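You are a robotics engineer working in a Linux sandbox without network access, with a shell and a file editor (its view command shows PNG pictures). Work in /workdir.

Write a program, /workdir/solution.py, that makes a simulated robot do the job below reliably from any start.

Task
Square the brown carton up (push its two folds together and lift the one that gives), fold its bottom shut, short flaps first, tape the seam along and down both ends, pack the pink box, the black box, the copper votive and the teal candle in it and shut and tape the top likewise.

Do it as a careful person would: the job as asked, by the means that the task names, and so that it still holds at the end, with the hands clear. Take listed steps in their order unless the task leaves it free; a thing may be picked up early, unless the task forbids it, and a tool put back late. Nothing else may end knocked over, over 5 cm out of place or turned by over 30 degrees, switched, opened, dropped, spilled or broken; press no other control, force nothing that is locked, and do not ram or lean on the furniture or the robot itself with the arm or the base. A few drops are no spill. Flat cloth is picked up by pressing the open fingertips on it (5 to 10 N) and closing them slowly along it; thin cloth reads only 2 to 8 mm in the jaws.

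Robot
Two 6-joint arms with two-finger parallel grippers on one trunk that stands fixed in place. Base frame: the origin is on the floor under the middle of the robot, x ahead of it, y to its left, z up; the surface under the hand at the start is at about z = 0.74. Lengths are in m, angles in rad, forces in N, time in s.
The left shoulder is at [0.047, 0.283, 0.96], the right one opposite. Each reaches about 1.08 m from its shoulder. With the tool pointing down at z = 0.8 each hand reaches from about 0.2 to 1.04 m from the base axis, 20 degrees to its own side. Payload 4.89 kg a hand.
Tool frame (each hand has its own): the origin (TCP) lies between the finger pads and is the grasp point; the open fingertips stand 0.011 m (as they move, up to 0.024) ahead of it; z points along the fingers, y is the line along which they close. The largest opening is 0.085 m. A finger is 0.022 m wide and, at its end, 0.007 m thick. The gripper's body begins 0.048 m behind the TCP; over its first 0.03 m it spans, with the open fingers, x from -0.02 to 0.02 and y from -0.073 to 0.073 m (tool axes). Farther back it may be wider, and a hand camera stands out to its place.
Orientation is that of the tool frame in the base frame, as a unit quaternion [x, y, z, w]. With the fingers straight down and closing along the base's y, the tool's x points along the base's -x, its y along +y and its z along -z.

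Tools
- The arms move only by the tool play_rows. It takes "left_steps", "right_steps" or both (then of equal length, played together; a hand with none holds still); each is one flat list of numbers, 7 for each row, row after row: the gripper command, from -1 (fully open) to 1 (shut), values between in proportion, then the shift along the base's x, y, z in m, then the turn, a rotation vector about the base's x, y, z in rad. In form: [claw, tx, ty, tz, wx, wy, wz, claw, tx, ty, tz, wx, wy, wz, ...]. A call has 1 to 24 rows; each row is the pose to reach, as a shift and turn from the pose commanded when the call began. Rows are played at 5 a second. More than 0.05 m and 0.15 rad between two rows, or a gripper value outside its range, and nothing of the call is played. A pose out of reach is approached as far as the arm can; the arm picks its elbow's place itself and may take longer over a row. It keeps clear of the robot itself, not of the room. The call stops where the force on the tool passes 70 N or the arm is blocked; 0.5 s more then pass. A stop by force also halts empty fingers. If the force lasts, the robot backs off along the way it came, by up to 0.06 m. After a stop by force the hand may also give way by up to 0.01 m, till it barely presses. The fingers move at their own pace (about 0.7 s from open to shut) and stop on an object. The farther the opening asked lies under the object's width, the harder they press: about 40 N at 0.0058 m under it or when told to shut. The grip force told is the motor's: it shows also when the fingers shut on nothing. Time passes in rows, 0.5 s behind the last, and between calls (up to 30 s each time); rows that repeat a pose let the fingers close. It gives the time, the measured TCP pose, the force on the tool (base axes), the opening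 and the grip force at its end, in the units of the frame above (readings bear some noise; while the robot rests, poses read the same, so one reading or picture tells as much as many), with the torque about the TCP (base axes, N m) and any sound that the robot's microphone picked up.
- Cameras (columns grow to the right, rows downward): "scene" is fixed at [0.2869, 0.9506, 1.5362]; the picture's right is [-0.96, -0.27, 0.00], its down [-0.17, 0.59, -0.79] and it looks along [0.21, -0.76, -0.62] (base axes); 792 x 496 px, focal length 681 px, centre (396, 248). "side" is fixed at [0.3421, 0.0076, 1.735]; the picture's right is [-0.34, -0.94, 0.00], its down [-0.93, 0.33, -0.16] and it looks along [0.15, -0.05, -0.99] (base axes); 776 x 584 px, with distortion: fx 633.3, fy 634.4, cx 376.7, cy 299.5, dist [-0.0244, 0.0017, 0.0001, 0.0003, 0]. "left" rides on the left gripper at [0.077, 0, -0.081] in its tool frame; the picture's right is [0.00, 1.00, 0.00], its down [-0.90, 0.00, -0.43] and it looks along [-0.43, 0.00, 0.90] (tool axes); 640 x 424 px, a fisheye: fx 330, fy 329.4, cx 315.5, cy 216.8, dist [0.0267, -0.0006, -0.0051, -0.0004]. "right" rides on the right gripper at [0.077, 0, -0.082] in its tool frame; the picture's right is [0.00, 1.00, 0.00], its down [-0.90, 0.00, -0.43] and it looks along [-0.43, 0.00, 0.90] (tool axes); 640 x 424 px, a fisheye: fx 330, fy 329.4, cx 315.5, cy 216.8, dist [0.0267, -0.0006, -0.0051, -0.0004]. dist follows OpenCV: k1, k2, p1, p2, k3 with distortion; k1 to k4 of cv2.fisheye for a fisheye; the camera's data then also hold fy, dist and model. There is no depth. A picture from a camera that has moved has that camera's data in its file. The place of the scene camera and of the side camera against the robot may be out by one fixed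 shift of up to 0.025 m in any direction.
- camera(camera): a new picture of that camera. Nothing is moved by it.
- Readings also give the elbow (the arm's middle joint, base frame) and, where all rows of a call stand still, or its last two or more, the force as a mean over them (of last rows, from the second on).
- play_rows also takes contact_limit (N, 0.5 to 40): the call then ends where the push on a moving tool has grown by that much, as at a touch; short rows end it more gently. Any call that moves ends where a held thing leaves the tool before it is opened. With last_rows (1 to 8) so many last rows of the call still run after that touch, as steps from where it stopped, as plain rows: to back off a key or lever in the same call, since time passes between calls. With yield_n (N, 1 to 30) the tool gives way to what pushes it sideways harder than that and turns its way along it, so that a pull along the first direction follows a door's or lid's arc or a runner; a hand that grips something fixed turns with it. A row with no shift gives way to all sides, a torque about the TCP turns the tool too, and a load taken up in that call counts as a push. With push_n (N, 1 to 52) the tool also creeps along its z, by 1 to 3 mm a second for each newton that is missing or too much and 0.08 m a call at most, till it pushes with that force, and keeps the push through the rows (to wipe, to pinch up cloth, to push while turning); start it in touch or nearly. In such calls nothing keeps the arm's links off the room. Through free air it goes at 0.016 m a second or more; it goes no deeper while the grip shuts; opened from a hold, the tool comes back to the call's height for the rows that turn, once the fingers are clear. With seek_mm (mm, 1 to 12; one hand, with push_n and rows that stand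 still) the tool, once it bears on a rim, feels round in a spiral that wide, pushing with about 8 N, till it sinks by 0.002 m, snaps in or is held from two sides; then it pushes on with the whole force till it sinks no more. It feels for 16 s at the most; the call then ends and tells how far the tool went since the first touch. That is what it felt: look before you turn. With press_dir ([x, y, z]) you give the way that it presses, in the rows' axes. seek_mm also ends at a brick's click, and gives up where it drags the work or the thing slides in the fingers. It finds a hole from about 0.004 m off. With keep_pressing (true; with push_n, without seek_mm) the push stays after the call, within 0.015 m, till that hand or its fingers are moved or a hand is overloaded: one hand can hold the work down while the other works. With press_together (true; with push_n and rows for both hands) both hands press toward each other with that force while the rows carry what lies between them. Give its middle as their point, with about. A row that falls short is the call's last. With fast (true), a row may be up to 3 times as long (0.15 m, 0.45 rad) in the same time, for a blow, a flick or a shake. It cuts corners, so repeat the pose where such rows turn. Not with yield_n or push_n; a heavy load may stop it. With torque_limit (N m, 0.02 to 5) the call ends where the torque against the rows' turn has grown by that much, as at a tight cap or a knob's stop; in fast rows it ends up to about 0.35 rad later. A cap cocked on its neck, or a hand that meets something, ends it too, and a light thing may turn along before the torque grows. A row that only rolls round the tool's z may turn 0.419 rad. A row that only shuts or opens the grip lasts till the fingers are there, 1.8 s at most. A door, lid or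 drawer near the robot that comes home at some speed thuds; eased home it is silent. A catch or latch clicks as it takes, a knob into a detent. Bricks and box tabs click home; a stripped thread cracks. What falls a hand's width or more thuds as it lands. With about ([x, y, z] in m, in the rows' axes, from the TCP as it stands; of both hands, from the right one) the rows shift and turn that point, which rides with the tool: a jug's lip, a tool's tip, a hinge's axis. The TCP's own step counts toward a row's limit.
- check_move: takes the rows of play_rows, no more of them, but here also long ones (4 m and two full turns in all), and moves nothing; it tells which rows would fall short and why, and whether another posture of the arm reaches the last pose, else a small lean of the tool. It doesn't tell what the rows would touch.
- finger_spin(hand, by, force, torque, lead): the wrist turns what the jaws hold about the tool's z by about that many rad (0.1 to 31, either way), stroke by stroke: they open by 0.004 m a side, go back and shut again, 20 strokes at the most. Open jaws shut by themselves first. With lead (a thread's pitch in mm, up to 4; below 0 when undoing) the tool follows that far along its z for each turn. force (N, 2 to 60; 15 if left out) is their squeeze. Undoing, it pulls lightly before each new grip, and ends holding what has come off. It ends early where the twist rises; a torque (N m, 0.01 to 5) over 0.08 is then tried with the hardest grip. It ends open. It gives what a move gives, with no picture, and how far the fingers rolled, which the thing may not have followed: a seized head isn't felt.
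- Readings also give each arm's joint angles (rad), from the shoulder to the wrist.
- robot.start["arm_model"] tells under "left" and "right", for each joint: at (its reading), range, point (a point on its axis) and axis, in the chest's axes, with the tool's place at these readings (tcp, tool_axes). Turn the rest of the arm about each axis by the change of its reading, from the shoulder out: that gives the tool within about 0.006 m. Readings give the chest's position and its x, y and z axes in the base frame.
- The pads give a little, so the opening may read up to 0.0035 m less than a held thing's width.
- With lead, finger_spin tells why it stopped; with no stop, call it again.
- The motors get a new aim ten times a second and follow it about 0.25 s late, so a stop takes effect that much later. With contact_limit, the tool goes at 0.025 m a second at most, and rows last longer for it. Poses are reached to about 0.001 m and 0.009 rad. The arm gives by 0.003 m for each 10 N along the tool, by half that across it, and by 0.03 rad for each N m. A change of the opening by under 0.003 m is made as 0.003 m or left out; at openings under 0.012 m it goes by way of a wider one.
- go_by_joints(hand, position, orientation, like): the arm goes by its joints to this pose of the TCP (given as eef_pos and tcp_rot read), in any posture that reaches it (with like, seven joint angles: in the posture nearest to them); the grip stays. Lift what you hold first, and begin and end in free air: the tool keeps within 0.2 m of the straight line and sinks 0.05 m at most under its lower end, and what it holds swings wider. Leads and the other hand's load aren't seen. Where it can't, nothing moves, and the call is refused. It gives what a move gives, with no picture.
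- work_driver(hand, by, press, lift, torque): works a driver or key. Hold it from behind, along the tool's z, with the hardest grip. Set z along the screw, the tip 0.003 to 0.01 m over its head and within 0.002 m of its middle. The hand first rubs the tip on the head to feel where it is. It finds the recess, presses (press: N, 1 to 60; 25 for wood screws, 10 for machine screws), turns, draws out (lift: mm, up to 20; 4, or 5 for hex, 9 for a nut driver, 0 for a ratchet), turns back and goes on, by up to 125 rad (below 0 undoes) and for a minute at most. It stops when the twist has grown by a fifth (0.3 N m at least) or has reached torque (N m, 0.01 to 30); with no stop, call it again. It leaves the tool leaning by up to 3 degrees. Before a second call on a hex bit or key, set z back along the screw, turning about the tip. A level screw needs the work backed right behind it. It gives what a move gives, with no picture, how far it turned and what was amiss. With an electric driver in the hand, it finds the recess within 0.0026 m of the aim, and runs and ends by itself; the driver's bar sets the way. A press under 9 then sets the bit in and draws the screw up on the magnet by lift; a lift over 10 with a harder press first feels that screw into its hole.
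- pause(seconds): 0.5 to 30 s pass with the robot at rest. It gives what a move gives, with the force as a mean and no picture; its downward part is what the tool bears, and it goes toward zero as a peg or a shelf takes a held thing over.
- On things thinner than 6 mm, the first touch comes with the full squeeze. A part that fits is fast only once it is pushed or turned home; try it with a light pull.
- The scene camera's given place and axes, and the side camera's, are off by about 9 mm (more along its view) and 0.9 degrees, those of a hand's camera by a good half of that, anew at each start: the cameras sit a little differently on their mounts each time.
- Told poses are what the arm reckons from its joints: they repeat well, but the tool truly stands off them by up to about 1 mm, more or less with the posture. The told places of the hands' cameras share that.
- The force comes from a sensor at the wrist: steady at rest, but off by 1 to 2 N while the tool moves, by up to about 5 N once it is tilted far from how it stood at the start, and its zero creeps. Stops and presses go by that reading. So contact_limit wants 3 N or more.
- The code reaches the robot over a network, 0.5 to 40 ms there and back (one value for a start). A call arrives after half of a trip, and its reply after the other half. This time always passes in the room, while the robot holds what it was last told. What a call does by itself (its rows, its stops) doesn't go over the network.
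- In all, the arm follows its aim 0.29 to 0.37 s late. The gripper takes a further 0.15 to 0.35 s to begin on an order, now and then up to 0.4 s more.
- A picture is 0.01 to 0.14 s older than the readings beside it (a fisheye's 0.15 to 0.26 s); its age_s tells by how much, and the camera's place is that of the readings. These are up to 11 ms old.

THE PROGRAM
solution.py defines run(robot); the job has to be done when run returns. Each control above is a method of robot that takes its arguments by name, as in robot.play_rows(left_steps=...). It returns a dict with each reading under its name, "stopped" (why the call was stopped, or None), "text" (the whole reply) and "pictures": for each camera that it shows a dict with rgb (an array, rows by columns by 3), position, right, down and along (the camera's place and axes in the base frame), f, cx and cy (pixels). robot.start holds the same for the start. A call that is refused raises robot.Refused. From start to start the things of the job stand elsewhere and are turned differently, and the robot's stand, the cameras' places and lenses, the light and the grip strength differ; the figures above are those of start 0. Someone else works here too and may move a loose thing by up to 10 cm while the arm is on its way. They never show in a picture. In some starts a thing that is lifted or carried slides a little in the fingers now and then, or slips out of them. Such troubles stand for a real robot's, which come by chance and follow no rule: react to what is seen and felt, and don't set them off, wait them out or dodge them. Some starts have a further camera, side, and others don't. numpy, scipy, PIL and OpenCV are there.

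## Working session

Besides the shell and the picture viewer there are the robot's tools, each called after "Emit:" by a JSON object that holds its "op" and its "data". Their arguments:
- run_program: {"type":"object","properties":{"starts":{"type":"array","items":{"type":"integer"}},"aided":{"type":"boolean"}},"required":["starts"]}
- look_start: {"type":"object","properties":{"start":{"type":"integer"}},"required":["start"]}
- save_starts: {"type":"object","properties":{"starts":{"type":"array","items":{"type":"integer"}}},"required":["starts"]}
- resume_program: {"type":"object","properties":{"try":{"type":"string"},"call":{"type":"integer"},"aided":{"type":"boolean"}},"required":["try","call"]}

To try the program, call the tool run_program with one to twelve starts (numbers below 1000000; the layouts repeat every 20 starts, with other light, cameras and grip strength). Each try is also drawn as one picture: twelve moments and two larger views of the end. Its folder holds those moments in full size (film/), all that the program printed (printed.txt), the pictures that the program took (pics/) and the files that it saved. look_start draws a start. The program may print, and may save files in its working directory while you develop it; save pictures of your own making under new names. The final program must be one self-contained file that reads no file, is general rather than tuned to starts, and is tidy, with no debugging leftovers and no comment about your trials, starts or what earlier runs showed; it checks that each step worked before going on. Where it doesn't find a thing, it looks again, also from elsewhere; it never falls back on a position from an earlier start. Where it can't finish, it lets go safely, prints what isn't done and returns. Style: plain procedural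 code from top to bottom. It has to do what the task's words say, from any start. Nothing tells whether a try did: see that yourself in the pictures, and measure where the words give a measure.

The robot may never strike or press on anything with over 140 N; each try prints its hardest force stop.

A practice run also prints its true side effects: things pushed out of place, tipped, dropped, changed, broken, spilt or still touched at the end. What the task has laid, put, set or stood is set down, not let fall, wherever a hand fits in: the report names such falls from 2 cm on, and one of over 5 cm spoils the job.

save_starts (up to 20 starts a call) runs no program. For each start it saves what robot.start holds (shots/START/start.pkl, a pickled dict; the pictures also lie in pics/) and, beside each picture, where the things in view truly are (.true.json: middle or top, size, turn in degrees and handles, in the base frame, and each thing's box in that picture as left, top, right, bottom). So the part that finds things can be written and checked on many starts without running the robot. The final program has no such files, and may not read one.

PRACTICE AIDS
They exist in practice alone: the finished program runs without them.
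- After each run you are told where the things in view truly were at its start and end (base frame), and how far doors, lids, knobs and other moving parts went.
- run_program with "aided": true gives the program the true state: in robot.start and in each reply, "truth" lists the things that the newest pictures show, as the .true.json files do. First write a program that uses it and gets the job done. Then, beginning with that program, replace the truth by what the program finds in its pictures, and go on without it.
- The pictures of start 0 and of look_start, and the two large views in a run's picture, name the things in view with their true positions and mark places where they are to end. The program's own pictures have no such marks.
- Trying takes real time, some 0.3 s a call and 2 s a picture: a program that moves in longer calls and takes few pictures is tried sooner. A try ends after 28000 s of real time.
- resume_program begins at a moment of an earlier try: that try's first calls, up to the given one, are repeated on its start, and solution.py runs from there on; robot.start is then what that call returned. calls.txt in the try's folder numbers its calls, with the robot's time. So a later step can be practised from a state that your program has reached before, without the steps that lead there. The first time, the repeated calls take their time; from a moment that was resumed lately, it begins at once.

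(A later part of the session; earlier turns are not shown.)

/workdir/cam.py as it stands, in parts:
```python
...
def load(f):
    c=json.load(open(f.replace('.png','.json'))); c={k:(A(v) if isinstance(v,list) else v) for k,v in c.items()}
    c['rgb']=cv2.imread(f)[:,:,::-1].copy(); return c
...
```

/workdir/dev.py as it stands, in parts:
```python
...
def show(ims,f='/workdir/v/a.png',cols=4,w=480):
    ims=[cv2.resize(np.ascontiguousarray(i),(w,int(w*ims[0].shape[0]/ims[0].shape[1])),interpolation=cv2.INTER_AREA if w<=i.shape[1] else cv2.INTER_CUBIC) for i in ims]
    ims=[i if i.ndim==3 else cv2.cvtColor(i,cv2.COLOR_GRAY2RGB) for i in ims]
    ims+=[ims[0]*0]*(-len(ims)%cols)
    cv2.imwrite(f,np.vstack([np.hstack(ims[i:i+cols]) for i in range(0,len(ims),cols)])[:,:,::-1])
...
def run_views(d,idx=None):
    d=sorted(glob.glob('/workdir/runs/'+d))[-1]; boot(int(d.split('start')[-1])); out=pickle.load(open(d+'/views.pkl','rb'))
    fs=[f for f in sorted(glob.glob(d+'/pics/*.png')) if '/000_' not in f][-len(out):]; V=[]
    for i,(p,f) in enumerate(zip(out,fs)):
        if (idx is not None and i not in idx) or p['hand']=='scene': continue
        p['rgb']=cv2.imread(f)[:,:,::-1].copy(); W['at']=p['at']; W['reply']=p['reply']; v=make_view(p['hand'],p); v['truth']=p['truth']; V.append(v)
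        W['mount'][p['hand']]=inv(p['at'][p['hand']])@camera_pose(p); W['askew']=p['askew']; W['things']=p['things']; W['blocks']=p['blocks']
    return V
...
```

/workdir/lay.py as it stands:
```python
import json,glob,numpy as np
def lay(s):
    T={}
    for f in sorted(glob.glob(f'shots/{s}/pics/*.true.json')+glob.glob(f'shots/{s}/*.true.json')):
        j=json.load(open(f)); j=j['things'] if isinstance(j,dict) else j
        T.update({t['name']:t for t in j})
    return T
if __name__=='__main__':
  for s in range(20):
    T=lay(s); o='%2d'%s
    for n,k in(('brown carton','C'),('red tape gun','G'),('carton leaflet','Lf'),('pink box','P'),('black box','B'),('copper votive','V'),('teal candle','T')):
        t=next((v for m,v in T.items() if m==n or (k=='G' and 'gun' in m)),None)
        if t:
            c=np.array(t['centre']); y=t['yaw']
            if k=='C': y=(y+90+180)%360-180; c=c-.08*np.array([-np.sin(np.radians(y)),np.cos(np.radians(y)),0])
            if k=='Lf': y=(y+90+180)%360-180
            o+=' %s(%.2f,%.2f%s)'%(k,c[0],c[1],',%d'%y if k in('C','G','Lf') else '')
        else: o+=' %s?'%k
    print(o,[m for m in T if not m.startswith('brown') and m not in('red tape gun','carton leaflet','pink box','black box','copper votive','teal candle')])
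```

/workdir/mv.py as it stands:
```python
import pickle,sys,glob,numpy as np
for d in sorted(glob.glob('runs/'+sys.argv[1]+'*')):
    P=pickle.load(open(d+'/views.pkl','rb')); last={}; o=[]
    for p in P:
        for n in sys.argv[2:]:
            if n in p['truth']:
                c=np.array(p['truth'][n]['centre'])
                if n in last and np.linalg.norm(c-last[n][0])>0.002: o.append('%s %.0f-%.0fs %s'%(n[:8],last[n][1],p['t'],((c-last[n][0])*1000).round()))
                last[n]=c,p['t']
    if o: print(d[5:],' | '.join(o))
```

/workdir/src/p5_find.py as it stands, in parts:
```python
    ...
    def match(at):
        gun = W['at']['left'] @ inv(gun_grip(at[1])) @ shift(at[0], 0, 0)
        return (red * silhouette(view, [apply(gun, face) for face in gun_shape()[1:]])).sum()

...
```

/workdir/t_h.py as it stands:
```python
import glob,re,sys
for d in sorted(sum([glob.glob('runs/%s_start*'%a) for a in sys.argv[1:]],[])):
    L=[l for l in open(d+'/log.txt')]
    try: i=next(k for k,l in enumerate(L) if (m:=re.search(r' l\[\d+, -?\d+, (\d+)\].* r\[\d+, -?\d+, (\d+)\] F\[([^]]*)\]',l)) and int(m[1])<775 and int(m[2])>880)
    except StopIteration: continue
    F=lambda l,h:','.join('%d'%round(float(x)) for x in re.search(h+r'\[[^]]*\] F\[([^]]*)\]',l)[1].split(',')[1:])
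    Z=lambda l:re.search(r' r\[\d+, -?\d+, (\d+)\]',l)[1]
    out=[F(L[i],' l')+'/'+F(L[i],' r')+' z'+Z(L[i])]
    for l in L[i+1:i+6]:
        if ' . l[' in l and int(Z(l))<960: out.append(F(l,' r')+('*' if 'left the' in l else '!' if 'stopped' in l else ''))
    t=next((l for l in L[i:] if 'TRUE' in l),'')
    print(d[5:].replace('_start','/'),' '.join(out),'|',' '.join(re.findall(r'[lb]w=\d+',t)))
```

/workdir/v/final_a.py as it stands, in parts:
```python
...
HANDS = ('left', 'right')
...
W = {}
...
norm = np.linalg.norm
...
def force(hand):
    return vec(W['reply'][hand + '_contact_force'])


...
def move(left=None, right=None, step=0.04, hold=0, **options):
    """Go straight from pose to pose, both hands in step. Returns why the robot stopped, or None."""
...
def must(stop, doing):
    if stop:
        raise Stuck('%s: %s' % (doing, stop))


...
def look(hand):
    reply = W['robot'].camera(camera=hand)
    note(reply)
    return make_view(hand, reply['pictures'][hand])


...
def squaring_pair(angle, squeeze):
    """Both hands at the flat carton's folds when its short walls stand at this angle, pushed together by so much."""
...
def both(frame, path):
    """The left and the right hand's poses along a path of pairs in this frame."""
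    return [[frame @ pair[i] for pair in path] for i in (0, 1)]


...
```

View /workdir/runs/062_start311/film.png

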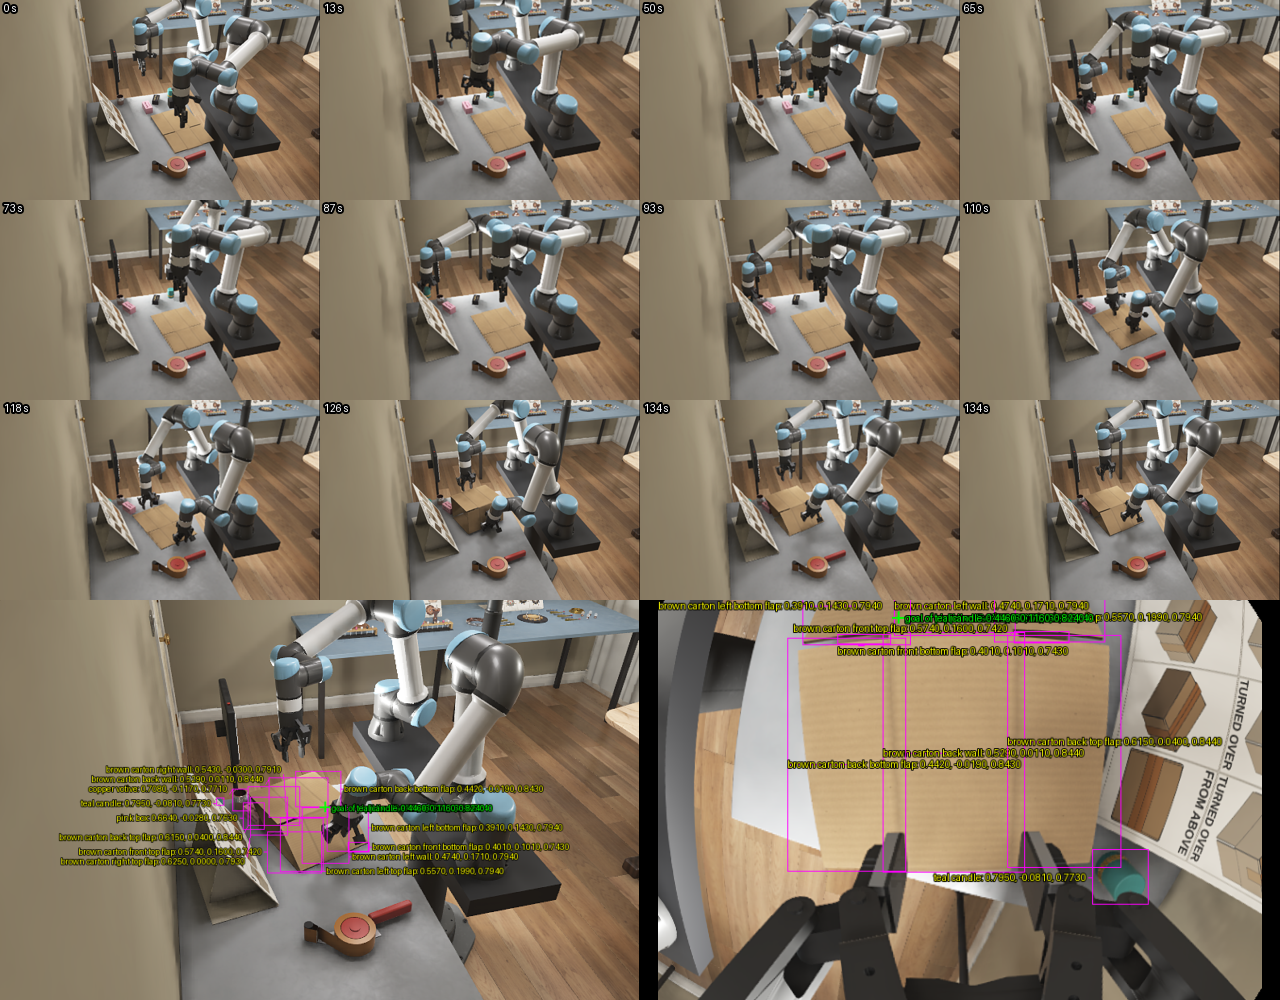

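```bash
cd /workdir && ./lg 062_start311 1 1 | cut -c1-200 | tail -32; ./lg 061_start211 1 1 | cut -c1-140 | tail -22 | head -12;  python3 mv.py 062_start311 'pink box' 'black box' 'carton leaflet' 'brown carton'
```

```text
 93.5 r[793,-77,803] F-1,0,0 o56
 95.6 r[790,-71,903] F-1,0,0 o56
 100.9 l[356,346,834] F1,0,-1 o0 r[393,142,834] F1,1,-1 o0
100.9 pic 10 left [0.36,0.323,0.742] -80.0 0 lw=2
100.9 pic 11 right
 100.9 flat [0.375 0.244 9.888] 0.714 0.877
 102.6 l[357,347,795] F1,0,0 o0 r[394,142,794] F0,0,0 o0
 104.3 l[358,348,775] F0,0,4 o0 r[394,142,776] F-1,-1,8 o0
 105.6 l[358,347,774] F-1,0,8 o0 
 110.5 l[442,284,774] F-2,2,6 o0 r[506,86,776] F-3,3,8 o0
 112.0 l[442,283,834] F0,0,-1 o0 r[506,85,834] F0,1,0 o0
 115.7 l[411,377,823] F0,0,0 o50 r[537,-9,828] F0,1,-1 o50
115.7 pic 12 left [0.446,0.261,0.742] -72.0 0 lw=2
115.7 pic 13 right
 115.7 flat [ 0.472 0.184 17.902] 0.755 0.955
 117.8 l[409,378,764] F0,0,0 o50 r[534,-8,769] F0,0,0 o50
 119.8 l[411,371,764] F-8,23,2 o50 r[533,-3,769] F8,-22,0 o50
 121.6 l[413,367,764] F-8,26,2 o50 r[533,-3,802] F8,-23,3 o50
 126.2 l[456,239,764] F-1,-1,2 o49 r[535,-3,922] F0,-2,2 o50 @ 20 (left hand): the force on the tool passed its limit at 70 N
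 126.2 Traceback (most recent call last):
 File "solution.py",line 2107,in run
 step()
 File "solution.py",line 1650,in square_up
 bent = bend_walls(flat)
 File "solution.py",line 1625,in bend_walls
 must(move(*arc(angles,np.interp(angles,(14,30,45),(0.0088,0.0007,0))),step=0.015,hold=1),'raising the fold')
 File "solution.py",line 189,in must
 raise Stuck('%s: %s' % (doing,stop))
<run_path>.Stuck: raising the fold: @ 20 (left hand): the force on the tool passed its limit at 70 N
 >> [0.493,0.121,0.746] -72.0 2 lw=87
 130.1 r[535,-3,1001] F1,0,0 o49 
 134.0 l[455,239,843] F0,0,-1 o49  >> [0.488,0.131,0.742] -71.0 0 fbf=1 lw=37 rtf=2
 147.3 l[411,376,823] F0,0,1 o50 r[536,-10,829] F0,0,0 o50
147.3 pic 13 left [0.447,0.261,0.742] -72.0 0 lw=2
147.3 pic 14 right
 147.3 flat [ 0.472 0.185 17.44 ] 0.749 0.789
 149.5 l[410,378,763] F0,0,1 o50 r[532,-9,769] F0,0,0 o50
 151.4 l[413,372,764] F-9,26,0 o50 r[531,-4,769] F8,-25,1 o50
 153.3 l[414,368,764] F-8,28,0 o50 r[531,-4,802] F8,-25,3 o50
 159.4 l[457,232,764] F-8,17,23 o47g6 r[524,21,921] F0,-2,30 o53g11
 161.3 l[435,300,825] F0,1,1 o50 r[524,22,922] F0,0,4 o50 @ 4 (left hand): the held thing left the tool
 162.6 l[421,342,906] F0,1,0 o50 
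 166.5 r[491,127,878] F0,-7,18 o52g5
 170.2 
062_start311 pink box 50-73s [123. -23.   0.] | brown ca 101-116s [ 86. -62.   0.] | brown ca 116-126s [  47. -140.    4.] | pink box 126-134s [ 3. -7.  0.] | black bo 126-134s [ 1. -3.  0.] | brown ca 126-134s [-5. 10. -4.]
```

```bash
cd /workdir && python3 t_h.py 059 060 061 062; ls runs/062_start311/pics | tail -4; ls runs/062_start311/film
```

```text
059/116 18,21/-3,36 z921 0,4* 0,4 -7,20 -6,19 0,0* | bw=90 lw=89
059/144 23,17/-2,36 z920 -1,4* 0,3 -7,18 -6,18 1,2* | bw=91 lw=88
060/139 20,20/-2,34 z921 0,5* -1,5 -6,19 -5,19 0,0 | bw=91 lw=88
061/200 18,17/-1,31 z921 0,2* 0,2 -6,18 -5,18 0,0* | bw=91 lw=88
061/203 11,10/-2,27 z921 2,27 -2,1* -5,13 1,0 | bw=92 lw=87
061/205 11,19/-3,30 z920 -1,2* -1,3 -7,16 -5,17 0,-1* | bw=91 lw=88
061/207 20,20/-2,32 z921 0,4* -1,4 -7,20 -6,20 0,-1 | bw=91 lw=88
061/208 17,19/-1,32 z920 0,5* -1,3 -8,19 -6,18 1,2* | bw=91 lw=88
061/209 15,12/-2,33 z921 2,32 -1,3* -2,14 0,1 | bw=91 lw=88
061/211 17,23/-2,30 z921 0,4* 0,4 -7,18 -6,18 1,1* | bw=91 lw=88
061/213 24,20/-2,34 z921 -1,3* -1,3 -7,18 -6,18 0,0 | bw=91 lw=88
061/216 14,20/-3,36 z921 -1,6* -1,4 -6,23 -3,20 0,1* | bw=90 lw=90
061/218 14,15/-2,34 z921 -2,5* -2,6 -8,19 -5,19 0,1 | bw=91 lw=88
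062/301 13,17/-1,30 z920 0,4* 0,4 -6,17 -6,17 1,1* | bw=91 lw=88
062/302 16,13/-4,33 z921 1,31 -1,1* -6,14 -1,0 | bw=92 lw=87
062/304 22,23/-1,34 z921 0,3* 0,2 -7,20 -6,19 1,1 | bw=91 lw=88
062/306 13,14/-2,36 z920 0,6* -1,3* -1,2 -6,16 -5,16 | bw=91 lw=88
062/310 15,21/-4,29 z921 0,4* -1,4 -5,17 -5,19 -1,1* | bw=90 lw=89
062/311 -1,2/-2,2 z922 | bw=92 lw=87
062/312 18,18/-3,30 z921 -2,4* -1,4 -7,17 -6,18 0,2* | bw=91 lw=88
062/314 13,16/-1,34 z921 0,3* 0,3 -5,19 -4,18 1,0 | bw=91 lw=88
062/315 22,20/-2,32 z921 3,33 -1,1* -5,15 0,0 | bw=92 lw=88
062/317 16,16/-1,31 z920 3,31 -1,2* -4,15 2,2* 0,0 | bw=92 lw=87
062/319 16,17/0,36 z921 3,34 0,2* -6,16 0,0* 1,0 | bw=92 lw=87
062_scene.json
062_scene.png
066_scene.json
066_scene.png
00_0s.png
01_13s.png
02_50s.png
03_65s.png
04_73s.png
05_87s.png
06_93s.png
07_110s.png
08_118s.png
09_126s.png
10_134s.png
11_134s.png
```

```bash
cd /workdir && cat > e_a.py <<'E'


def bend_walls(flat):
    def arc(angles, squeezes):
        return both(flat, [squaring_pair(*at) for at in zip(angles, squeezes)])
    must(move(*arc([2], [-0.005]), step=0.02, hold=2), 'going to the folds')
    tare = {h: force(h) for h in HANDS}
    must(move(*arc([2], [0.0088]), step=0.003, hold=1), 'pushing the folds together')
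    must(move(*arc([5, 8, 11, 14], [0.0088] * 4), step=0.015, hold=2), 'lifting the fold')
    angles = np.arange(18, 101, 4.1)
    for a in angles[:-1].reshape(-1, 2).tolist() + [angles[-1:]]:
        must(move(*arc(a, np.interp(a, (14, 30, 45), (0.0088, 0.0007, 0))), step=0.015, hold=1), 'raising the fold')
        print('%3.0f' % a[-1], *['%s F%s off%s' % (h[0], ((force(h) - tare[h]) @ flat[:3, 1:3]).round(), ((W['at'][h] - W['aim'][h])[:3, 3] @ flat[:3, 1:3] * 1000).round()) for h in HANDS])
        if round(a[-1]) in (55, 80, 96):
            look('right'); look('left')
    raise SystemExit
E
EXP=e_a.py ./mk 1
```

```text
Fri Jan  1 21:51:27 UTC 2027
```

Emit:
{"op": "run_program", "data": {"starts": [304], "aided": true}}

```text
start 304: the program ran to its end; ended at 67 s after 48 calls; force stops 0; side effects: carton right is still touched; carton left is still touched; picture: runs/063_start304/film.png
truly, at the start (base frame, m): pink box middle [0.253, -0.196, 0.763], turned -48.0 degrees; brown carton inside top [0.307, 0.123, 0.823], turned -63.0 degrees; black box middle [0.567, -0.193, 0.757], turned -139.0 degrees; copper votive middle [0.433, -0.25, 0.771], turned -37.0 degrees; teal candle middle [0.347, -0.245, 0.773], turned 101.0 degrees; video lamp switch middle [0.65, -0.502, 1.033], slid to 0.008 (shut 0.0, open 0.008); red tape gun middle [0.436, 0.416, 0.769], turned 11.0 degrees; brown carton left top flap middle [0.413, 0.205, 0.748], turned to 0.0 degrees (shut 90.0, open 0.0); brown carton front top flap middle [0.428, 0.185, 0.742], turned to 0.0 degrees (shut 90.0, open 0.0); carton leaflet middle [0.743, 0.009, 0.873], turned -91.0 degrees; brown carton back top flap middle [0.501, 0.042, 0.751], turned to 0.0 degrees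 (shut 90.0, open 0.0); brown carton left wall middle [0.335, 0.166, 0.748], turned to 2.0 degrees (shut 90.0, open 0.0); brown carton right top flap middle [0.509, 0.018, 0.745], turned to -0.0 degrees (shut 90.0, open 0.0); video lamp middle [0.591, -0.6, 0.513], turned 90.0 degrees
truly, at the end (base frame, m): brown carton middle [0.394, 0.002, 0.749], turned -85.0 degrees; pink box middle [0.253, -0.196, 0.763], turned -48.0 degrees; brown carton inside top [0.35, -0.007, 0.83], turned -85.0 degrees; black box middle [0.567, -0.193, 0.757], turned -139.0 degrees; copper votive middle [0.433, -0.25, 0.771], turned -37.0 degrees; teal candle middle [0.347, -0.245, 0.773], turned 101.0 degrees; brown carton left wall middle [0.385, 0.118, 0.836], turned to 101.1 degrees (shut 90.0, open 0.0); brown carton right wall middle [0.402, -0.094, 0.823], turned to 101.1 degrees (shut 90.0, open 0.0); brown carton left bottom flap middle [0.298, 0.111, 0.836], turned to 0.0 degrees (shut 90.0, open 0.0); brown carton left top flap middle [0.472, 0.125, 0.836], turned to 0.0 degrees (shut 90.0, open 0.0); brown carton back wall middle [0.393, 0.022, 0.911], turned to 78.9 degrees (shut 90.0, open 0.0); brown carton right bottom flap middle [0.315, -0.102, 0.823], turned to -0.0 degrees (shut 90.0, open 0.0); brown carton right top flap middle [0.489, -0.087, 0.823], turned to -0.0 degrees (shut 90.0, open 0.0); brown carton back bottom flap middle [0.302, 0.015, 0.911], turned to 0.0 degrees (shut 90.0, open 0.0); brown carton back top flap middle [0.484, 0.029, 0.911], turned to 0.0 degrees (shut 90.0, open 0.0); brown carton front bottom flap middle [0.303, -0.006, 0.749], turned to 0.0 degrees (shut 90.0, open 0.0)
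truly, parts that move: video lamp switch slides from 0 (shut) to 8 (open) mm: 8 at the start, 8 to 8 on the way, 8 at the end; brown carton left top flap turns from 90 (shut) to 0 (open) degrees: 0 at the start, 0 to 0 on the way, 0 at the end; brown carton front top flap turns from 90 (shut) to 0 (open) degrees: 0 at the start, 0 to 0 on the way, 0 at the end; brown carton back top flap turns from 90 (shut) to 0 (open) degrees: 0 at the start, 0 to 0 on the way, 0 at the end; brown carton left wall turns from 90 (shut) to 0 (open) degrees: 2 at the start, 2 to 101.1 on the way, 101.1 at the end; brown carton right top flap turns from 90 (shut) to 0 (open) degrees: -0 at the start, -0 to -0 on the way, -0 at the end; brown carton back wall turns from 90 (shut) to 0 (open) degrees: 178 at the start, 78.9 to 178 on the way, 78.9 at the end; brown carton left bottom flap turns from 90 (shut) to 0 (open) degrees: 0 at the start, 0 to 0 on the way, 0 at the end
 22 l F[17. -1.] off[4. 0.] r F[-15.   2.] off[-5.  1.]
 30 l F[ 6. -1.] off[ 2. -0.] r F[-5. -0.] off[-1.  0.]
 39 l F[16. -0.] off[ 4. -0.] r F[-13.   6.] off[-4.  1.]
 47 l F[25. -0.] off[ 7. -0.] r F[-20.  14.] off[-5.  5.]
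 55 l F[26.  1.] off[7. 0.] r F[-18.  18.] off[-4.  7.]
 63 l F[29.  6.] off[8. 2.] r F[-17.  22.] off[-4.  9.]
 71 l F[22.  7.] off[7. 4.] r F[-14.  30.] off[-3. 11.]
 80 l F[27. 12.] off[7. 3.] r F[-9. 29.] off[-1. 12.]
 88 l F[25. 16.] off[7. 5.] r F[-5. 31.] off[ 0. 13.]
 96 l F[20. 19.] off[5. 6.] r F[-1. 34.] off[ 1. 14.]
100 l F[20. 17.] off[5. 7.] r F[-3. 36.] off[ 1. 15.]
FAILED 1 square the carton up SystemExit() t=67
```

```bash
cd /workdir && ./lg 062_start304 4 4 | cut -c1-130 | grep -B3 -A6 ' wall 0\.' | sed -n 12,50p; echo; ./lg 062_start301 4 4 | cut -c1-130 | grep -B4 -A7 ' wall 0\.'; echo; ./lg 062_start314 7 7 | cut -c1-150 | tail -48 | grep -v '^ File\|^  *[a-z]' | head -34
```

```text
 360.5 
 361.7 l[667,110,1072] F2,3,-4 o22g39 
 362.9 
 362.9 wall 0.125 11 0.141
 362.9 tape heard 2 0 True
 365.8 l[666,109,1022] F3,4,8 o26g39 heard: rip
 365.8 near,top,beyond,far -0.123 0.011 0.132 0.125
 367.8 l[647,100,1038] F4,4,9 o27g39 
 369.4 l[636,94,1050] F4,3,9 o28g39 
 371.0 l[625,89,1061] F4,3,10 o28g39 
--
 478.7 l[662,114,1072] F6,4,-3 o22g39 heard: rip
 479.9 r[453,-87,944] F0,2,19 o0
 481.1 l[663,114,1074] F8,6,0 o22g39 heard: rip
 481.1 wall 0.122 5.5 6.759
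 481.1 tape heard 2 0 True
 483.9 l[662,113,1018] F3,4,-3 o22g39 r[451,-88,944] F-6,-3,19 o0
 483.9 near,top,beyond,far -0.122 0.01 0.132 0.122
 485.9 l[642,103,1034] F4,4,-4 o22g38 
 487.6 l[633,98,1045] F6,4,-4 o22g39 heard: snap
 488.8 l[632,97,1045] F3,2,-3 o22g38  G [ 2. -1. 10.] 6.9 -1.1 
--
 598.8 heard: rip
 600.0 l[642,130,1071] F7,6,-3 o22g39 r[453,-88,944] F-2,0,18 o0
 601.2 l[643,130,1074] F11,9,4 o22g39 heard: rip
 601.2 wall 0.121 5.5 10.397
 601.2 tape heard 2 0 True
 604.0 l[641,129,1017] F4,5,-3 o22g38 r[451,-90,944] F-6,-4,19 o0
 604.0 near,top,beyond,far -0.12 0.009 0.133 0.121
 606.0 l[623,116,1033] F4,5,-3 o22g38 
 607.7 l[614,111,1044] F6,5,-2 o22g38 heard: snap
 608.9 l[613,110,1044] F2,3,-3 o22g38  G [ 0. -1. 9.] 8.0 -1.2 

 295.9 l[755,126,1072] F1,-2,-2 o24g22 
 297.1 
 298.3 l[755,126,1072] F1,-2,-2 o26g22 heard: rip
 299.5 
 299.5 wall 0.121 11 3.272
 299.5 tape heard 1 0 True
 302.2 l[754,126,1018] F1,-2,-1 o27g22 heard: rip
 302.2 near,top,beyond,far -0.12 0.01 0.135 0.121
 304.2 l[735,117,1035] F2,-2,-3 o27g22 heard: snap
 306.2 l[734,115,1034] F0,-3,-1 o23g22  G [ 9. -3. 2.] 2.1 -2.7 
306.2 pic 21 left [0.496,0.094,0.871] -154.0 90 bbf=90 btf=1 fbf=90 lbf=89 lw=87 rbf=89
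 308.6 l[774,135,1119] F-2,-3,-2 o23g22 

 443.5 black box [ 0.447 -0.108 42.895] 0.653 0.483
 443.5 black box [ 0.452 -0.234 67.033] 0.429 0.218
 443.5 black box [ 0.566 -0.087 7.876] 0.337 0.339
 445.8 r[392,-246,960] F0,0,0 o59
445.8 pic 36 right [0.524,0.121,0.792] 7.0 90 bbf=90 btf=-20 fbf=90 ftf=-20 lbf=89 ltf=-19 lw=87 rtf=-20
 448.3 r[458,-254,959] F-1,1,0 o59
448.3 pic 37 right [0.524,0.121,0.792] 7.0 90 bbf=90 btf=-20 lbf=89 ltf=-19 lw=87 rbf=89 rtf=-20
 448.3 black box [ 0.44 -0.101 81.375] 0.337 0.347
 448.3 black box [ 0.474 -0.047 114.096] 0.354 0.464
 448.3 black box [ 0.509 -0.097 2.778] 0.306 0.406
 452.6 r[318,-171,1011] F0,0,0 o59
452.6 pic 38 right [0.524,0.121,0.792] 7.0 90 bbf=90 btf=-20 fbf=90 ftf=-20 lbf=89 ltf=-19 lw=87 rbf=89 rtf=-20
 455.3 r[353,-253,1012] F0,0,0 o59
455.3 pic 39 right [0.524,0.121,0.792] 7.0 90 bbf=90 btf=-20 ftf=-20 lbf=89 ltf=-19 lw=87
 455.3 black box [ 0.474 -0.088 128.468] 0.264 0.409
 455.3 black box [ 0.45 -0.116 16.717] 0.242 0.273
 455.3 black box [ 0.54 -0.088 7.759] 0.223 0.253
 457.3 r[312,-241,1054] F0,1,0 o59
457.3 pic 40 right [0.524,0.121,0.792] 7.0 90 btf=-20 lbf=89 ltf=-19 lw=87
 459.8 r[399,-307,1055] F0,0,0 o59
459.8 pic 41 right [0.524,0.121,0.792] 7.0 90 btf=-20 ltf=-19 lw=87
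 459.8 black box [ 0.461 -0.076 129.066] 0.404 0.413
 459.8 black box [ 0.579 -0.077 7.902] 0.237 0.307
 459.8 black box [ 0.446 -0.108 43.352] 0.234 0.346
 461.9 r[435,-362,1141] F0,1,0 o59
461.9 pic 42 right [0.524,0.121,0.792] 7.0 90 btf=-20
 464.4 r[571,-305,1141] F0,0,0 o59
464.4 pic 43 right [0.524,0.121,0.792] 7.0 90 btf=-20 ltf=-19
 464.4 black box [ 0.435 -0.094 109.463] 0.399 0.462
 464.4 black box [ 0.446 -0.077 47.096] 0.353 0.499
 464.4 black box [ 0.603 -0.08 6.465] 0.349 0.251
 464.4 Traceback (most recent call last):
<run_path>.Stuck: the black box is not to be found
```

View /workdir/runs/062_start304/film/11_642s.png

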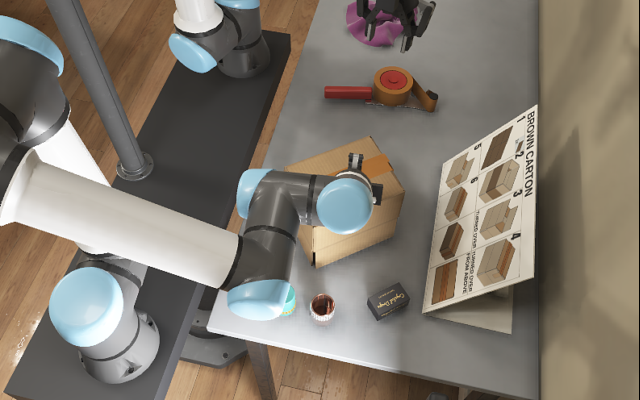

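```bash
cd /workdir && python3 - <<'E'
exec(open('dev.py').read())
V=run_views('062_start304',[21,22,24])+run_views('061_start218',[20,23])+run_views('062_start314',[35])
show([v['raw'] for v in V],cols=3,w=560)
E
./lg 062_start314 7 7 | cut -c1-150 | sed -n 14,34p
```

```text
 436.6 r[571,73,786] F0,0,1 o56
 439.4 r[571,71,997] F0,0,-1 o56
 439.4 grasp black box (0.435 -0.170 0.740 | -150.0) [0.002 0. 0.031] 0.017
 443.5 r[434,-171,861] F1,1,0 o59
443.5 pic 35 right [0.524,0.121,0.792] 7.0 90 bbf=90 btf=-20 fbf=90 ftf=-20 lbf=89 ltf=-19 lw=87 rbf=89
 443.5 black box [ 0.447 -0.108 42.895] 0.653 0.483
 443.5 black box [ 0.452 -0.234 67.033] 0.429 0.218
 443.5 black box [ 0.566 -0.087 7.876] 0.337 0.339
 445.8 r[392,-246,960] F0,0,0 o59
445.8 pic 36 right [0.524,0.121,0.792] 7.0 90 bbf=90 btf=-20 fbf=90 ftf=-20 lbf=89 ltf=-19 lw=87 rtf=-20
 448.3 r[458,-254,959] F-1,1,0 o59
448.3 pic 37 right [0.524,0.121,0.792] 7.0 90 bbf=90 btf=-20 lbf=89 ltf=-19 lw=87 rbf=89 rtf=-20
 448.3 black box [ 0.44 -0.101 81.375] 0.337 0.347
 448.3 black box [ 0.474 -0.047 114.096] 0.354 0.464
 448.3 black box [ 0.509 -0.097 2.778] 0.306 0.406
 452.6 r[318,-171,1011] F0,0,0 o59
452.6 pic 38 right [0.524,0.121,0.792] 7.0 90 bbf=90 btf=-20 fbf=90 ftf=-20 lbf=89 ltf=-19 lw=87 rbf=89 rtf=-20
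 455.3 r[353,-253,1012] F0,0,0 o59
455.3 pic 39 right [0.524,0.121,0.792] 7.0 90 bbf=90 btf=-20 ftf=-20 lbf=89 ltf=-19 lw=87
 455.3 black box [ 0.474 -0.088 128.468] 0.264 0.409
 455.3 black box [ 0.45 -0.116 16.717] 0.242 0.273
```

View /workdir/v/a.png

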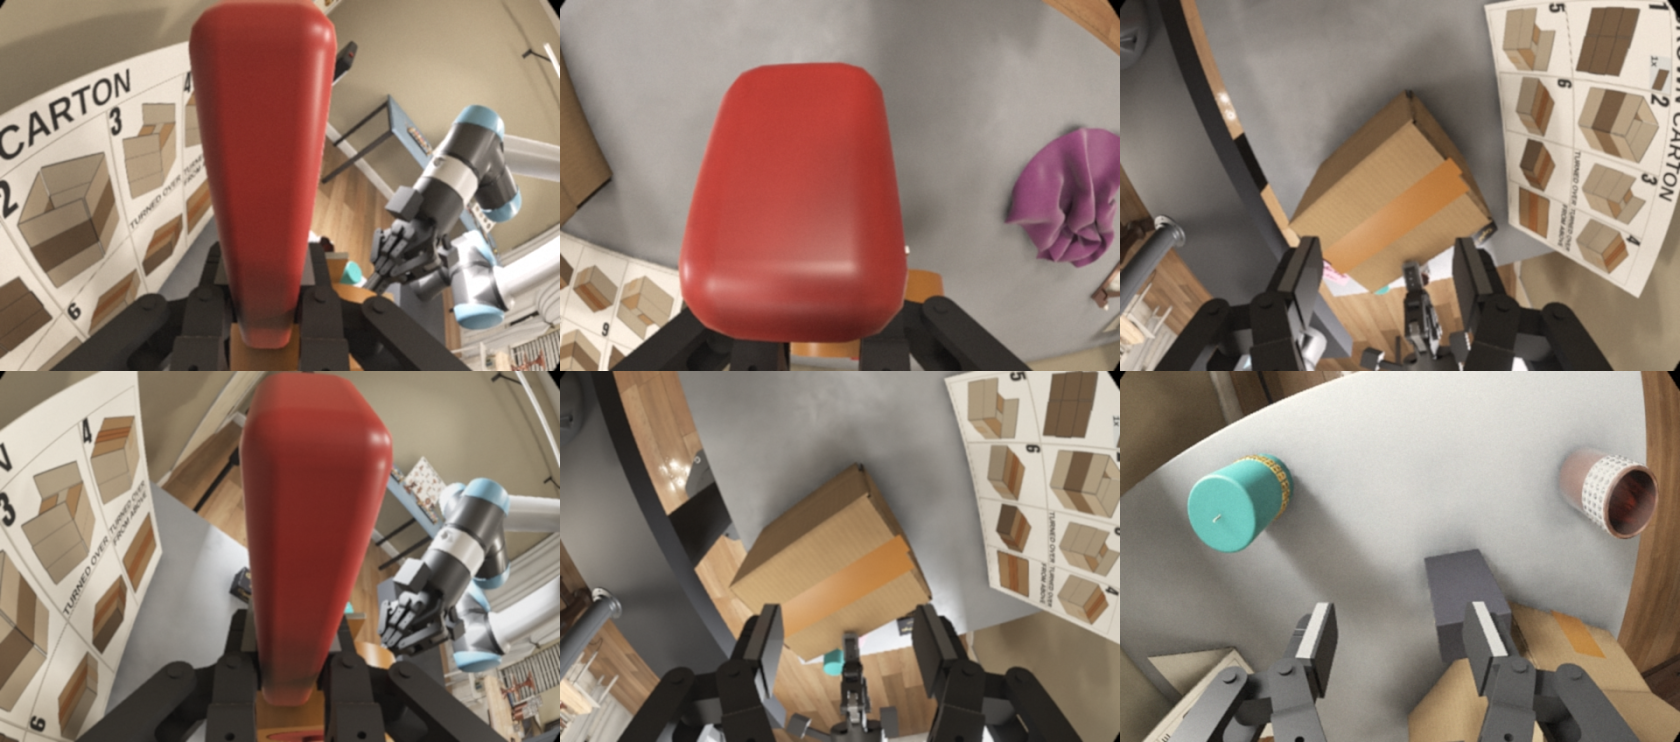

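```bash
cd /workdir && python3 mv.py 062_start314 'black box'; ./lg 062_start314 1 1 | cut -c1-150 | sed -n 2,26p; python3 - <<'E'
import pickle
for p in pickle.load(open('/workdir/runs/062_start314/views.pkl','rb')):
    b=p['truth'].get('black box')
    if b: print(round(p['t']),b['centre'],b.get('yaw'),b.get('tilt'),end=' | ')
E
grep -n ' 27[3-6]\.' runs/062_start304/calls.txt | head
```

```text
062_start314 black bo 39-62s [-55. -31.   0.] | black bo 62-92s [-6. 64.  0.] | black bo 92-124s [17. -5. 23.]
 15.9 station (0.540 0.040 0.740 | 8.0) 32 place (0.618 0.061 0.740 | -44.9) ['black box','teal candle']
 15.9 parking black box (0.435 -0.170 0.740 | -150.0)
 15.9 grasp black box (0.489 -0.139 0.740 | -74.8) [0.022 0. 0.031] 0.015
 39.4 l[500,550,1220] F0,0,0 o85 r[494,-160,861] F0,0,0 o59
39.4 pic 8 right [0.675,0.117,0.742] -135.0 0 lw=2
 39.4 black box [ 0.487 -0.139 106.41 ] 0.525 0.943
 40.5 r[493,-159,826] F1,0,0 o59
 43.4 r[493,-159,770] F-1,0,0 o59
 45.4 r[493,-159,771] F0,0,0 o44g12
 47.4 r[493,-159,891] F0,0,-2 o44g12
 50.7 r[417,-181,870] F0,1,-1 o44g12
 55.6 r[416,-181,770] F0,2,0 o44g12 @ 3 (right hand): TOUCH
 55.6 set down -0.001
 57.5 r[416,-181,770] F0,1,0 o53
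 59.5 r[413,-182,871] F0,1,-1 o53
 59.5 parking teal candle (0.450 -0.275 0.740 | 60.0)
 59.5 grasp teal candle (0.359 0.040 0.740 | -135.0) [0.004 0. 0.063] 0.027
 61.9 r[356,38,893] F0,1,0 o62
61.9 pic 9 right
 61.9 teal candle [ 0.358 0.04 -1.29 ] 0.856 0.864
 63.0 r[356,38,858] F0,1,0 o62
 65.8 r[356,37,803] F0,1,0 o62
 67.9 r[356,37,803] F1,0,0 o48g17
 69.9 r[356,37,923] F0,1,-2 o48g18
 73.1 r[440,-130,911] F0,0,-1 o48g16
4 [0.488, -0.14, 0.757] 107.0 0 | 4 [0.488, -0.14, 0.757] 107.0 0 | 7 [0.488, -0.14, 0.757] 107.0 0 | 7 [0.488, -0.14, 0.757] 107.0 0 | 12 [0.488, -0.14, 0.757] 107.0 0 | 12 [0.488, -0.14, 0.757] 107.0 0 | 16 [0.488, -0.14, 0.757] 107.0 0 | 16 [0.488, -0.14, 0.757] 107.0 0 | 39 [0.488, -0.14, 0.757] 107.0 0 | 62 [0.433, -0.171, 0.757] 30.0 0 | 92 [0.427, -0.107, 0.757] 35.0 0 | 92 [0.427, -0.107, 0.757] 35.0 0 | 124 [0.444, -0.112, 0.78] -137.0 90 | 124 [0.444, -0.112, 0.78] -137.0 90 | 154 [0.444, -0.112, 0.78] -137.0 90 | 154 [0.444, -0.112, 0.78] -137.0 90 | 206 [0.444, -0.112, 0.78] -137.0 90 | 208 [0.444, -0.112, 0.78] -137.0 90 | 212 [0.444, -0.112, 0.78] -137.0 90 | 232 [0.444, -0.112, 0.78] -137.0 90 | 232 [0.444, -0.112, 0.78] -137.0 90 | 298 [0.444, -0.112, 0.78] -137.0 90 | 309 [0.444, -0.112, 0.78] -137.0 90 | 322 [0.444, -0.112, 0.78] -137.0 90 | 322 [0.444, -0.112, 0.78] -137.0 90 | 325 [0.444, -0.112, 0.78] -137.0 90 | 328 [0.444, -0.112, 0.78] -137.0 90 | 336 [0.444, -0.112, 0.78] -137.0 90 | 357 [0.444, -0.112, 0.78] -137.0 90 | 357 [0.444, -0.112, 0.78] -137.0 90 | 380 [0.444, -0.112, 0.78] -137.0 90 | 380 [0.444, -0.112, 0.78] -137.0 90 | 406 [0.444, -0.112, 0.78] -137.0 90 | 406 [0.444, -0.112, 0.78] -137.0 90 | 411 [0.444, -0.112, 0.78] -137.0 90 | 444 [0.444, -0.112, 0.78] -137.0 90 | 446 [0.444, -0.112, 0.78] -137.0 90 | 448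 [0.444, -0.112, 0.78] -137.0 90 | 453 [0.444, -0.112, 0.78] -137.0 90 | 455 [0.444, -0.112, 0.78] -137.0 90 | 457 [0.444, -0.112, 0.78] -137.0 90 | 460 [0.444, -0.112, 0.78] -137.0 90 | 462 [0.444, -0.112, 0.78] -137.0 90 | 464 [0.444, -0.112, 0.78] -137.0 90 | 464 [0.444, -0.112, 0.78] -137.0 90 | 473 [0.444, -0.112, 0.78] -137.0 90 | 128:128 273.4 s play_rows
129:129 273.4 s camera
130:130 275.9 s play_rows
131:131 275.9 s camera
```

```bash
cd /workdir && ./lg 062_start314 1 1 | cut -c1-170 | sed -n 27,50p; python3 - <<'E'
exec(open('dev.py').read())
V=run_views('062_start314',[9,10,11])
show([v['raw'] for v in V],cols=3,w=480)
E
python3 - <<'E'
import pickle,glob,numpy as np
# goods that moved between pictures by 8..90 mm although not being carried
for d in sorted(glob.glob('/workdir/runs/05[5-9]*')+glob.glob('/workdir/runs/06[0-2]*')):
    L=[l.split() for l in open(d+'/log.txt') if ' grasp ' in l]
    last={};o=[]
    for p in pickle.load(open(d+'/views.pkl','rb')):
        for n in ('pink box','black box','copper votive','teal candle'):
            b=p['truth'].get(n)
            if b and n in p['things'] and n in p['blocks'] and b['centre'][2]<.8:
                e=np.linalg.norm(np.array(b['centre'][:2])-p['things'][n][:2,3])
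                if e>.008 and abs(last.get(n,0)-e)>.005: o.append('%s@%.0f %.0f'%(n[:4],p['t'],e*1000))
                last[n]=e
    if o: print(d[14:],' | '.join(o))
E
```

```text
 76.4 r[452,-272,903] F0,1,-1 o48g17
 81.3 r[452,-271,803] F1,0,1 o48g17 @ 3 (right hand): TOUCH
 81.3 set down 0.0
 83.2 r[452,-272,803] F0,0,0 o57
 85.2 r[455,-266,903] F1,0,-1 o57
 91.5 l[762,205,823] F0,0,0 o50 r[475,-84,829] F0,1,0 o50
91.5 pic 10 left
91.5 pic 11 right
 91.5 flat [ 0.618 0.06 -44.862] 0.749 0.734
 93.5 l[760,204,763] F1,0,0 o50 r[474,-84,768] F0,0,0 o50
 95.3 l[757,200,766] F17,16,1 o50 r[478,-80,766] F-16,-17,2 o50
 97.2 l[754,198,765] F19,19,-1 o50 r[479,-80,799] F-17,-17,3 o50
 103.1 l[654,96,764] F11,13,16 o48g4 r[497,-62,921] F-2,-1,34 o52g10
 104.6 l[694,137,802] F0,1,0 o50 r[499,-61,922] F0,0,3 o50 @ 3 (left hand): the held thing left the tool
 106.0 l[734,177,906] F0,1,0 o50 
 109.9 r[576,18,878] F-5,-5,19 o51g5
 113.5 
 115.8 r[513,-45,931] F0,1,0 o49
 116.8 l[741,184,976] F1,1,0 o50 r[506,-52,1001] F0,0,0 o49
 120.5 l[626,139,1074] F1,0,0 o50 r[514,-72,1068] F1,1,0 o49
 124.1 l[512,128,1130] F0,-1,0 o50 r[512,-93,1127] F0,1,0 o49
124.1 pic 12 left [0.579,0.019,0.742] -135.0 0 lw=88
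124.1 pic 13 right
 124.1 lying [ 0.576 0.019 -44.59 1.872 1.802 7.454 1.653 0.112] 0.472 0.827
055_start114 pink@127 10
055_start129 copp@105 79
055_start131 blac@127 33 | pink@212 12 | blac@212 26 | pink@241 18 | blac@241 36
055_start133 teal@561 100
056_start115 teal@535 85
056_start131 pink@145 12 | blac@145 25
056_start150 pink@552 88 | teal@774 21
057_start131 pink@164 12 | blac@164 26
060_start139 pink@583 328 | blac@616 190 | copp@649 187 | teal@686 281
061_start205 blac@617 36
061_start209 teal@142 97
061_start211 pink@147 20 | blac@147 40
061_start213 teal@537 89
061_start216 blac@449 94
062_start301 copp@506 81
062_start311 pink@134 9
062_start312 pink@51 31
062_start314 blac@92 64
062_start315 teal@529 90
```

View /workdir/v/a.png

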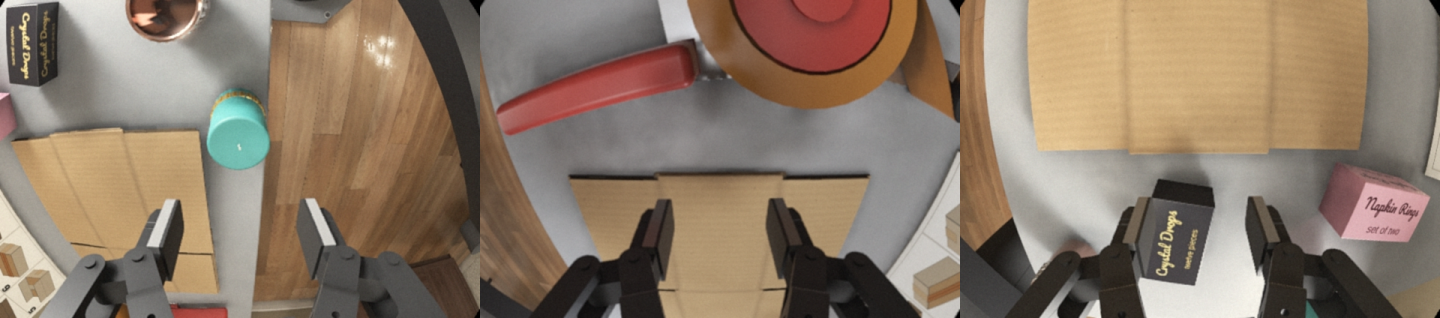

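```bash
cd /workdir && cat > t_m.py <<'E'
import pickle,glob,numpy as np,re,sys,os
for d in sorted(sum((glob.glob('/workdir/runs/%s*'%a) for a in sys.argv[1:]),[])):
    if not os.path.exists(d+'/views.pkl') or not os.path.exists(d+'/log.txt'): continue
    ev=[(float(m[1]),m[2]) for l in open(d+'/log.txt') if (m:=re.match(r' *([\d.]+) (grasp \w+|===== \d|gun slant)',l))]
    last={};o=[]
    for p in pickle.load(open(d+'/views.pkl','rb')):
        for n,k in (('pink box',)*2,('black box',)*2,('copper votive',)*2,('teal candle',)*2,('red tape gun','gun'),('carton leaflet','leaflet'),('brown carton','flat')):
            b=p['truth'].get(n)
            if not b or k not in p['things']: continue
            c=np.array(b['centre']); mine=p['things'].get('carton',p['things'][k]) if k=='flat' else p['things'][k]
            if k=='flat' and 'carton' in p['things']: key=round(mine[0,3],3),round(mine[1,3],3),b.get('tilt')
            else: key=None
            if n in last:
                c0,t0,m0,key0=last[n]; e=np.linalg.norm(c[:2]-c0[:2]); w=[x[1] for x in ev if t0-25<=x[0]<=p['t']]
                if k in('gun','leaflet','flat'):
                    if .025<e<.12 and abs(c[2]-c0[2])<.004 and np.linalg.norm(mine-m0)<.02 and key==key0: o.append('%s %.0f-%.0f %.0fmm %s'%(k,t0,p['t'],e*1000,w[-1:]))
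                elif k in p['blocks'] and c[2]<.8 and e>.025 and abs(np.linalg.norm(c[:2]-mine[:2,3])-np.linalg.norm(c0[:2]-m0[:2,3]))>.02 and np.linalg.norm(c[:2]-mine[:2,3])>.02 and np.linalg.norm(c[:2]-mine[:2,3])<.12:
                    o.append('%s %.0f-%.0f %.0fmm %s'%(n[:4],t0,p['t'],np.linalg.norm(c[:2]-mine[:2,3])*1000,[x[1] for x in ev if x[0]<=p['t']][-1:]))
            last[n]=c,p['t'],mine,key
    if o: print(d[14:],' | '.join(o))
E
python3 t_m.py 03 04 05 06
```

```text
033_start17 gun 153-156 55mm ['===== 5'] | gun 193-196 59mm []
035_start17 gun 530-543 34mm ['gun slant']
038_start0 copp 442-453 76mm ['grasp copper']
038_start9 blac 120-145 40mm ['grasp black']
045_start102 gun 196-299 42mm ['gun slant']
047_start103 blac 38-48 87mm ['grasp black']
047_start104 blac 382-404 48mm ['grasp black']
047_start110 pink 88-98 92mm ['grasp pink']
049_start102 pink 498-509 70mm ['grasp pink']
049_start111 teal 73-83 78mm ['grasp teal'] | blac 147-161 26mm ['grasp black']
052_start120 pink 73-89 38mm ['grasp teal'] | teal 73-89 120mm ['grasp teal'] | teal 101-116 93mm ['grasp copper'] | blac 134-155 36mm ['grasp black'] | teal 197-215 117mm ['grasp pink']
052_start121 teal 30-46 35mm ['grasp teal'] | pink 59-75 28mm ['grasp copper'] | blac 86-101 37mm ['grasp black'] | pink 118-134 72mm ['grasp pink']
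052_start125 teal 30-47 25mm ['grasp teal'] | blac 87-107 29mm ['grasp black'] | pink 120-136 41mm ['grasp pink']
052_start127 teal 30-41 89mm ['grasp teal'] | blac 50-67 35mm ['grasp teal'] | teal 50-67 73mm ['grasp teal'] | blac 117-134 56mm ['grasp black'] | pink 147-163 34mm ['grasp pink']
053_start107 copp 482-492 79mm ['grasp copper']
053_start113 teal 39-47 63mm ['grasp teal']
053_start117 blac 454-467 63mm ['grasp black']
053_start119 gun 765-772 26mm ['gun slant']
054_start122 pink 45-56 79mm ['grasp pink']
055_start129 copp 94-105 79mm ['grasp copper']
055_start131 blac 109-127 33mm ['grasp black'] | blac 191-212 26mm ['grasp black']
055_start133 teal 550-561 100mm ['grasp teal']
056_start115 teal 523-535 85mm ['grasp teal']
056_start131 blac 131-145 25mm ['grasp black']
056_start150 pink 540-552 88mm ['grasp pink']
057_start131 blac 149-164 26mm ['grasp black']
060_start139 gun 769-771 64mm ['gun slant'] | gun 801-803 36mm [] | gun 803-805 35mm [] | gun 811-814 59mm [] | gun 824-827 44mm []
061_start205 blac 597-617 36mm ['grasp black']
061_start209 teal 129-142 97mm ['grasp teal']
061_start211 blac 133-147 40mm ['grasp black']
061_start213 teal 525-537 89mm ['grasp teal']
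061_start216 blac 437-449 94mm ['grasp black']
061_start218 flat 200-268 27mm []
062_start301 copp 494-506 81mm ['grasp copper']
062_start312 pink 43-51 31mm ['grasp pink']
062_start314 blac 62-92 64mm ['grasp teal']
062_start315 teal 516-529 90mm ['grasp teal']
063_start304 flat 58-63 62mm [] | flat 63-66 29mm []
```

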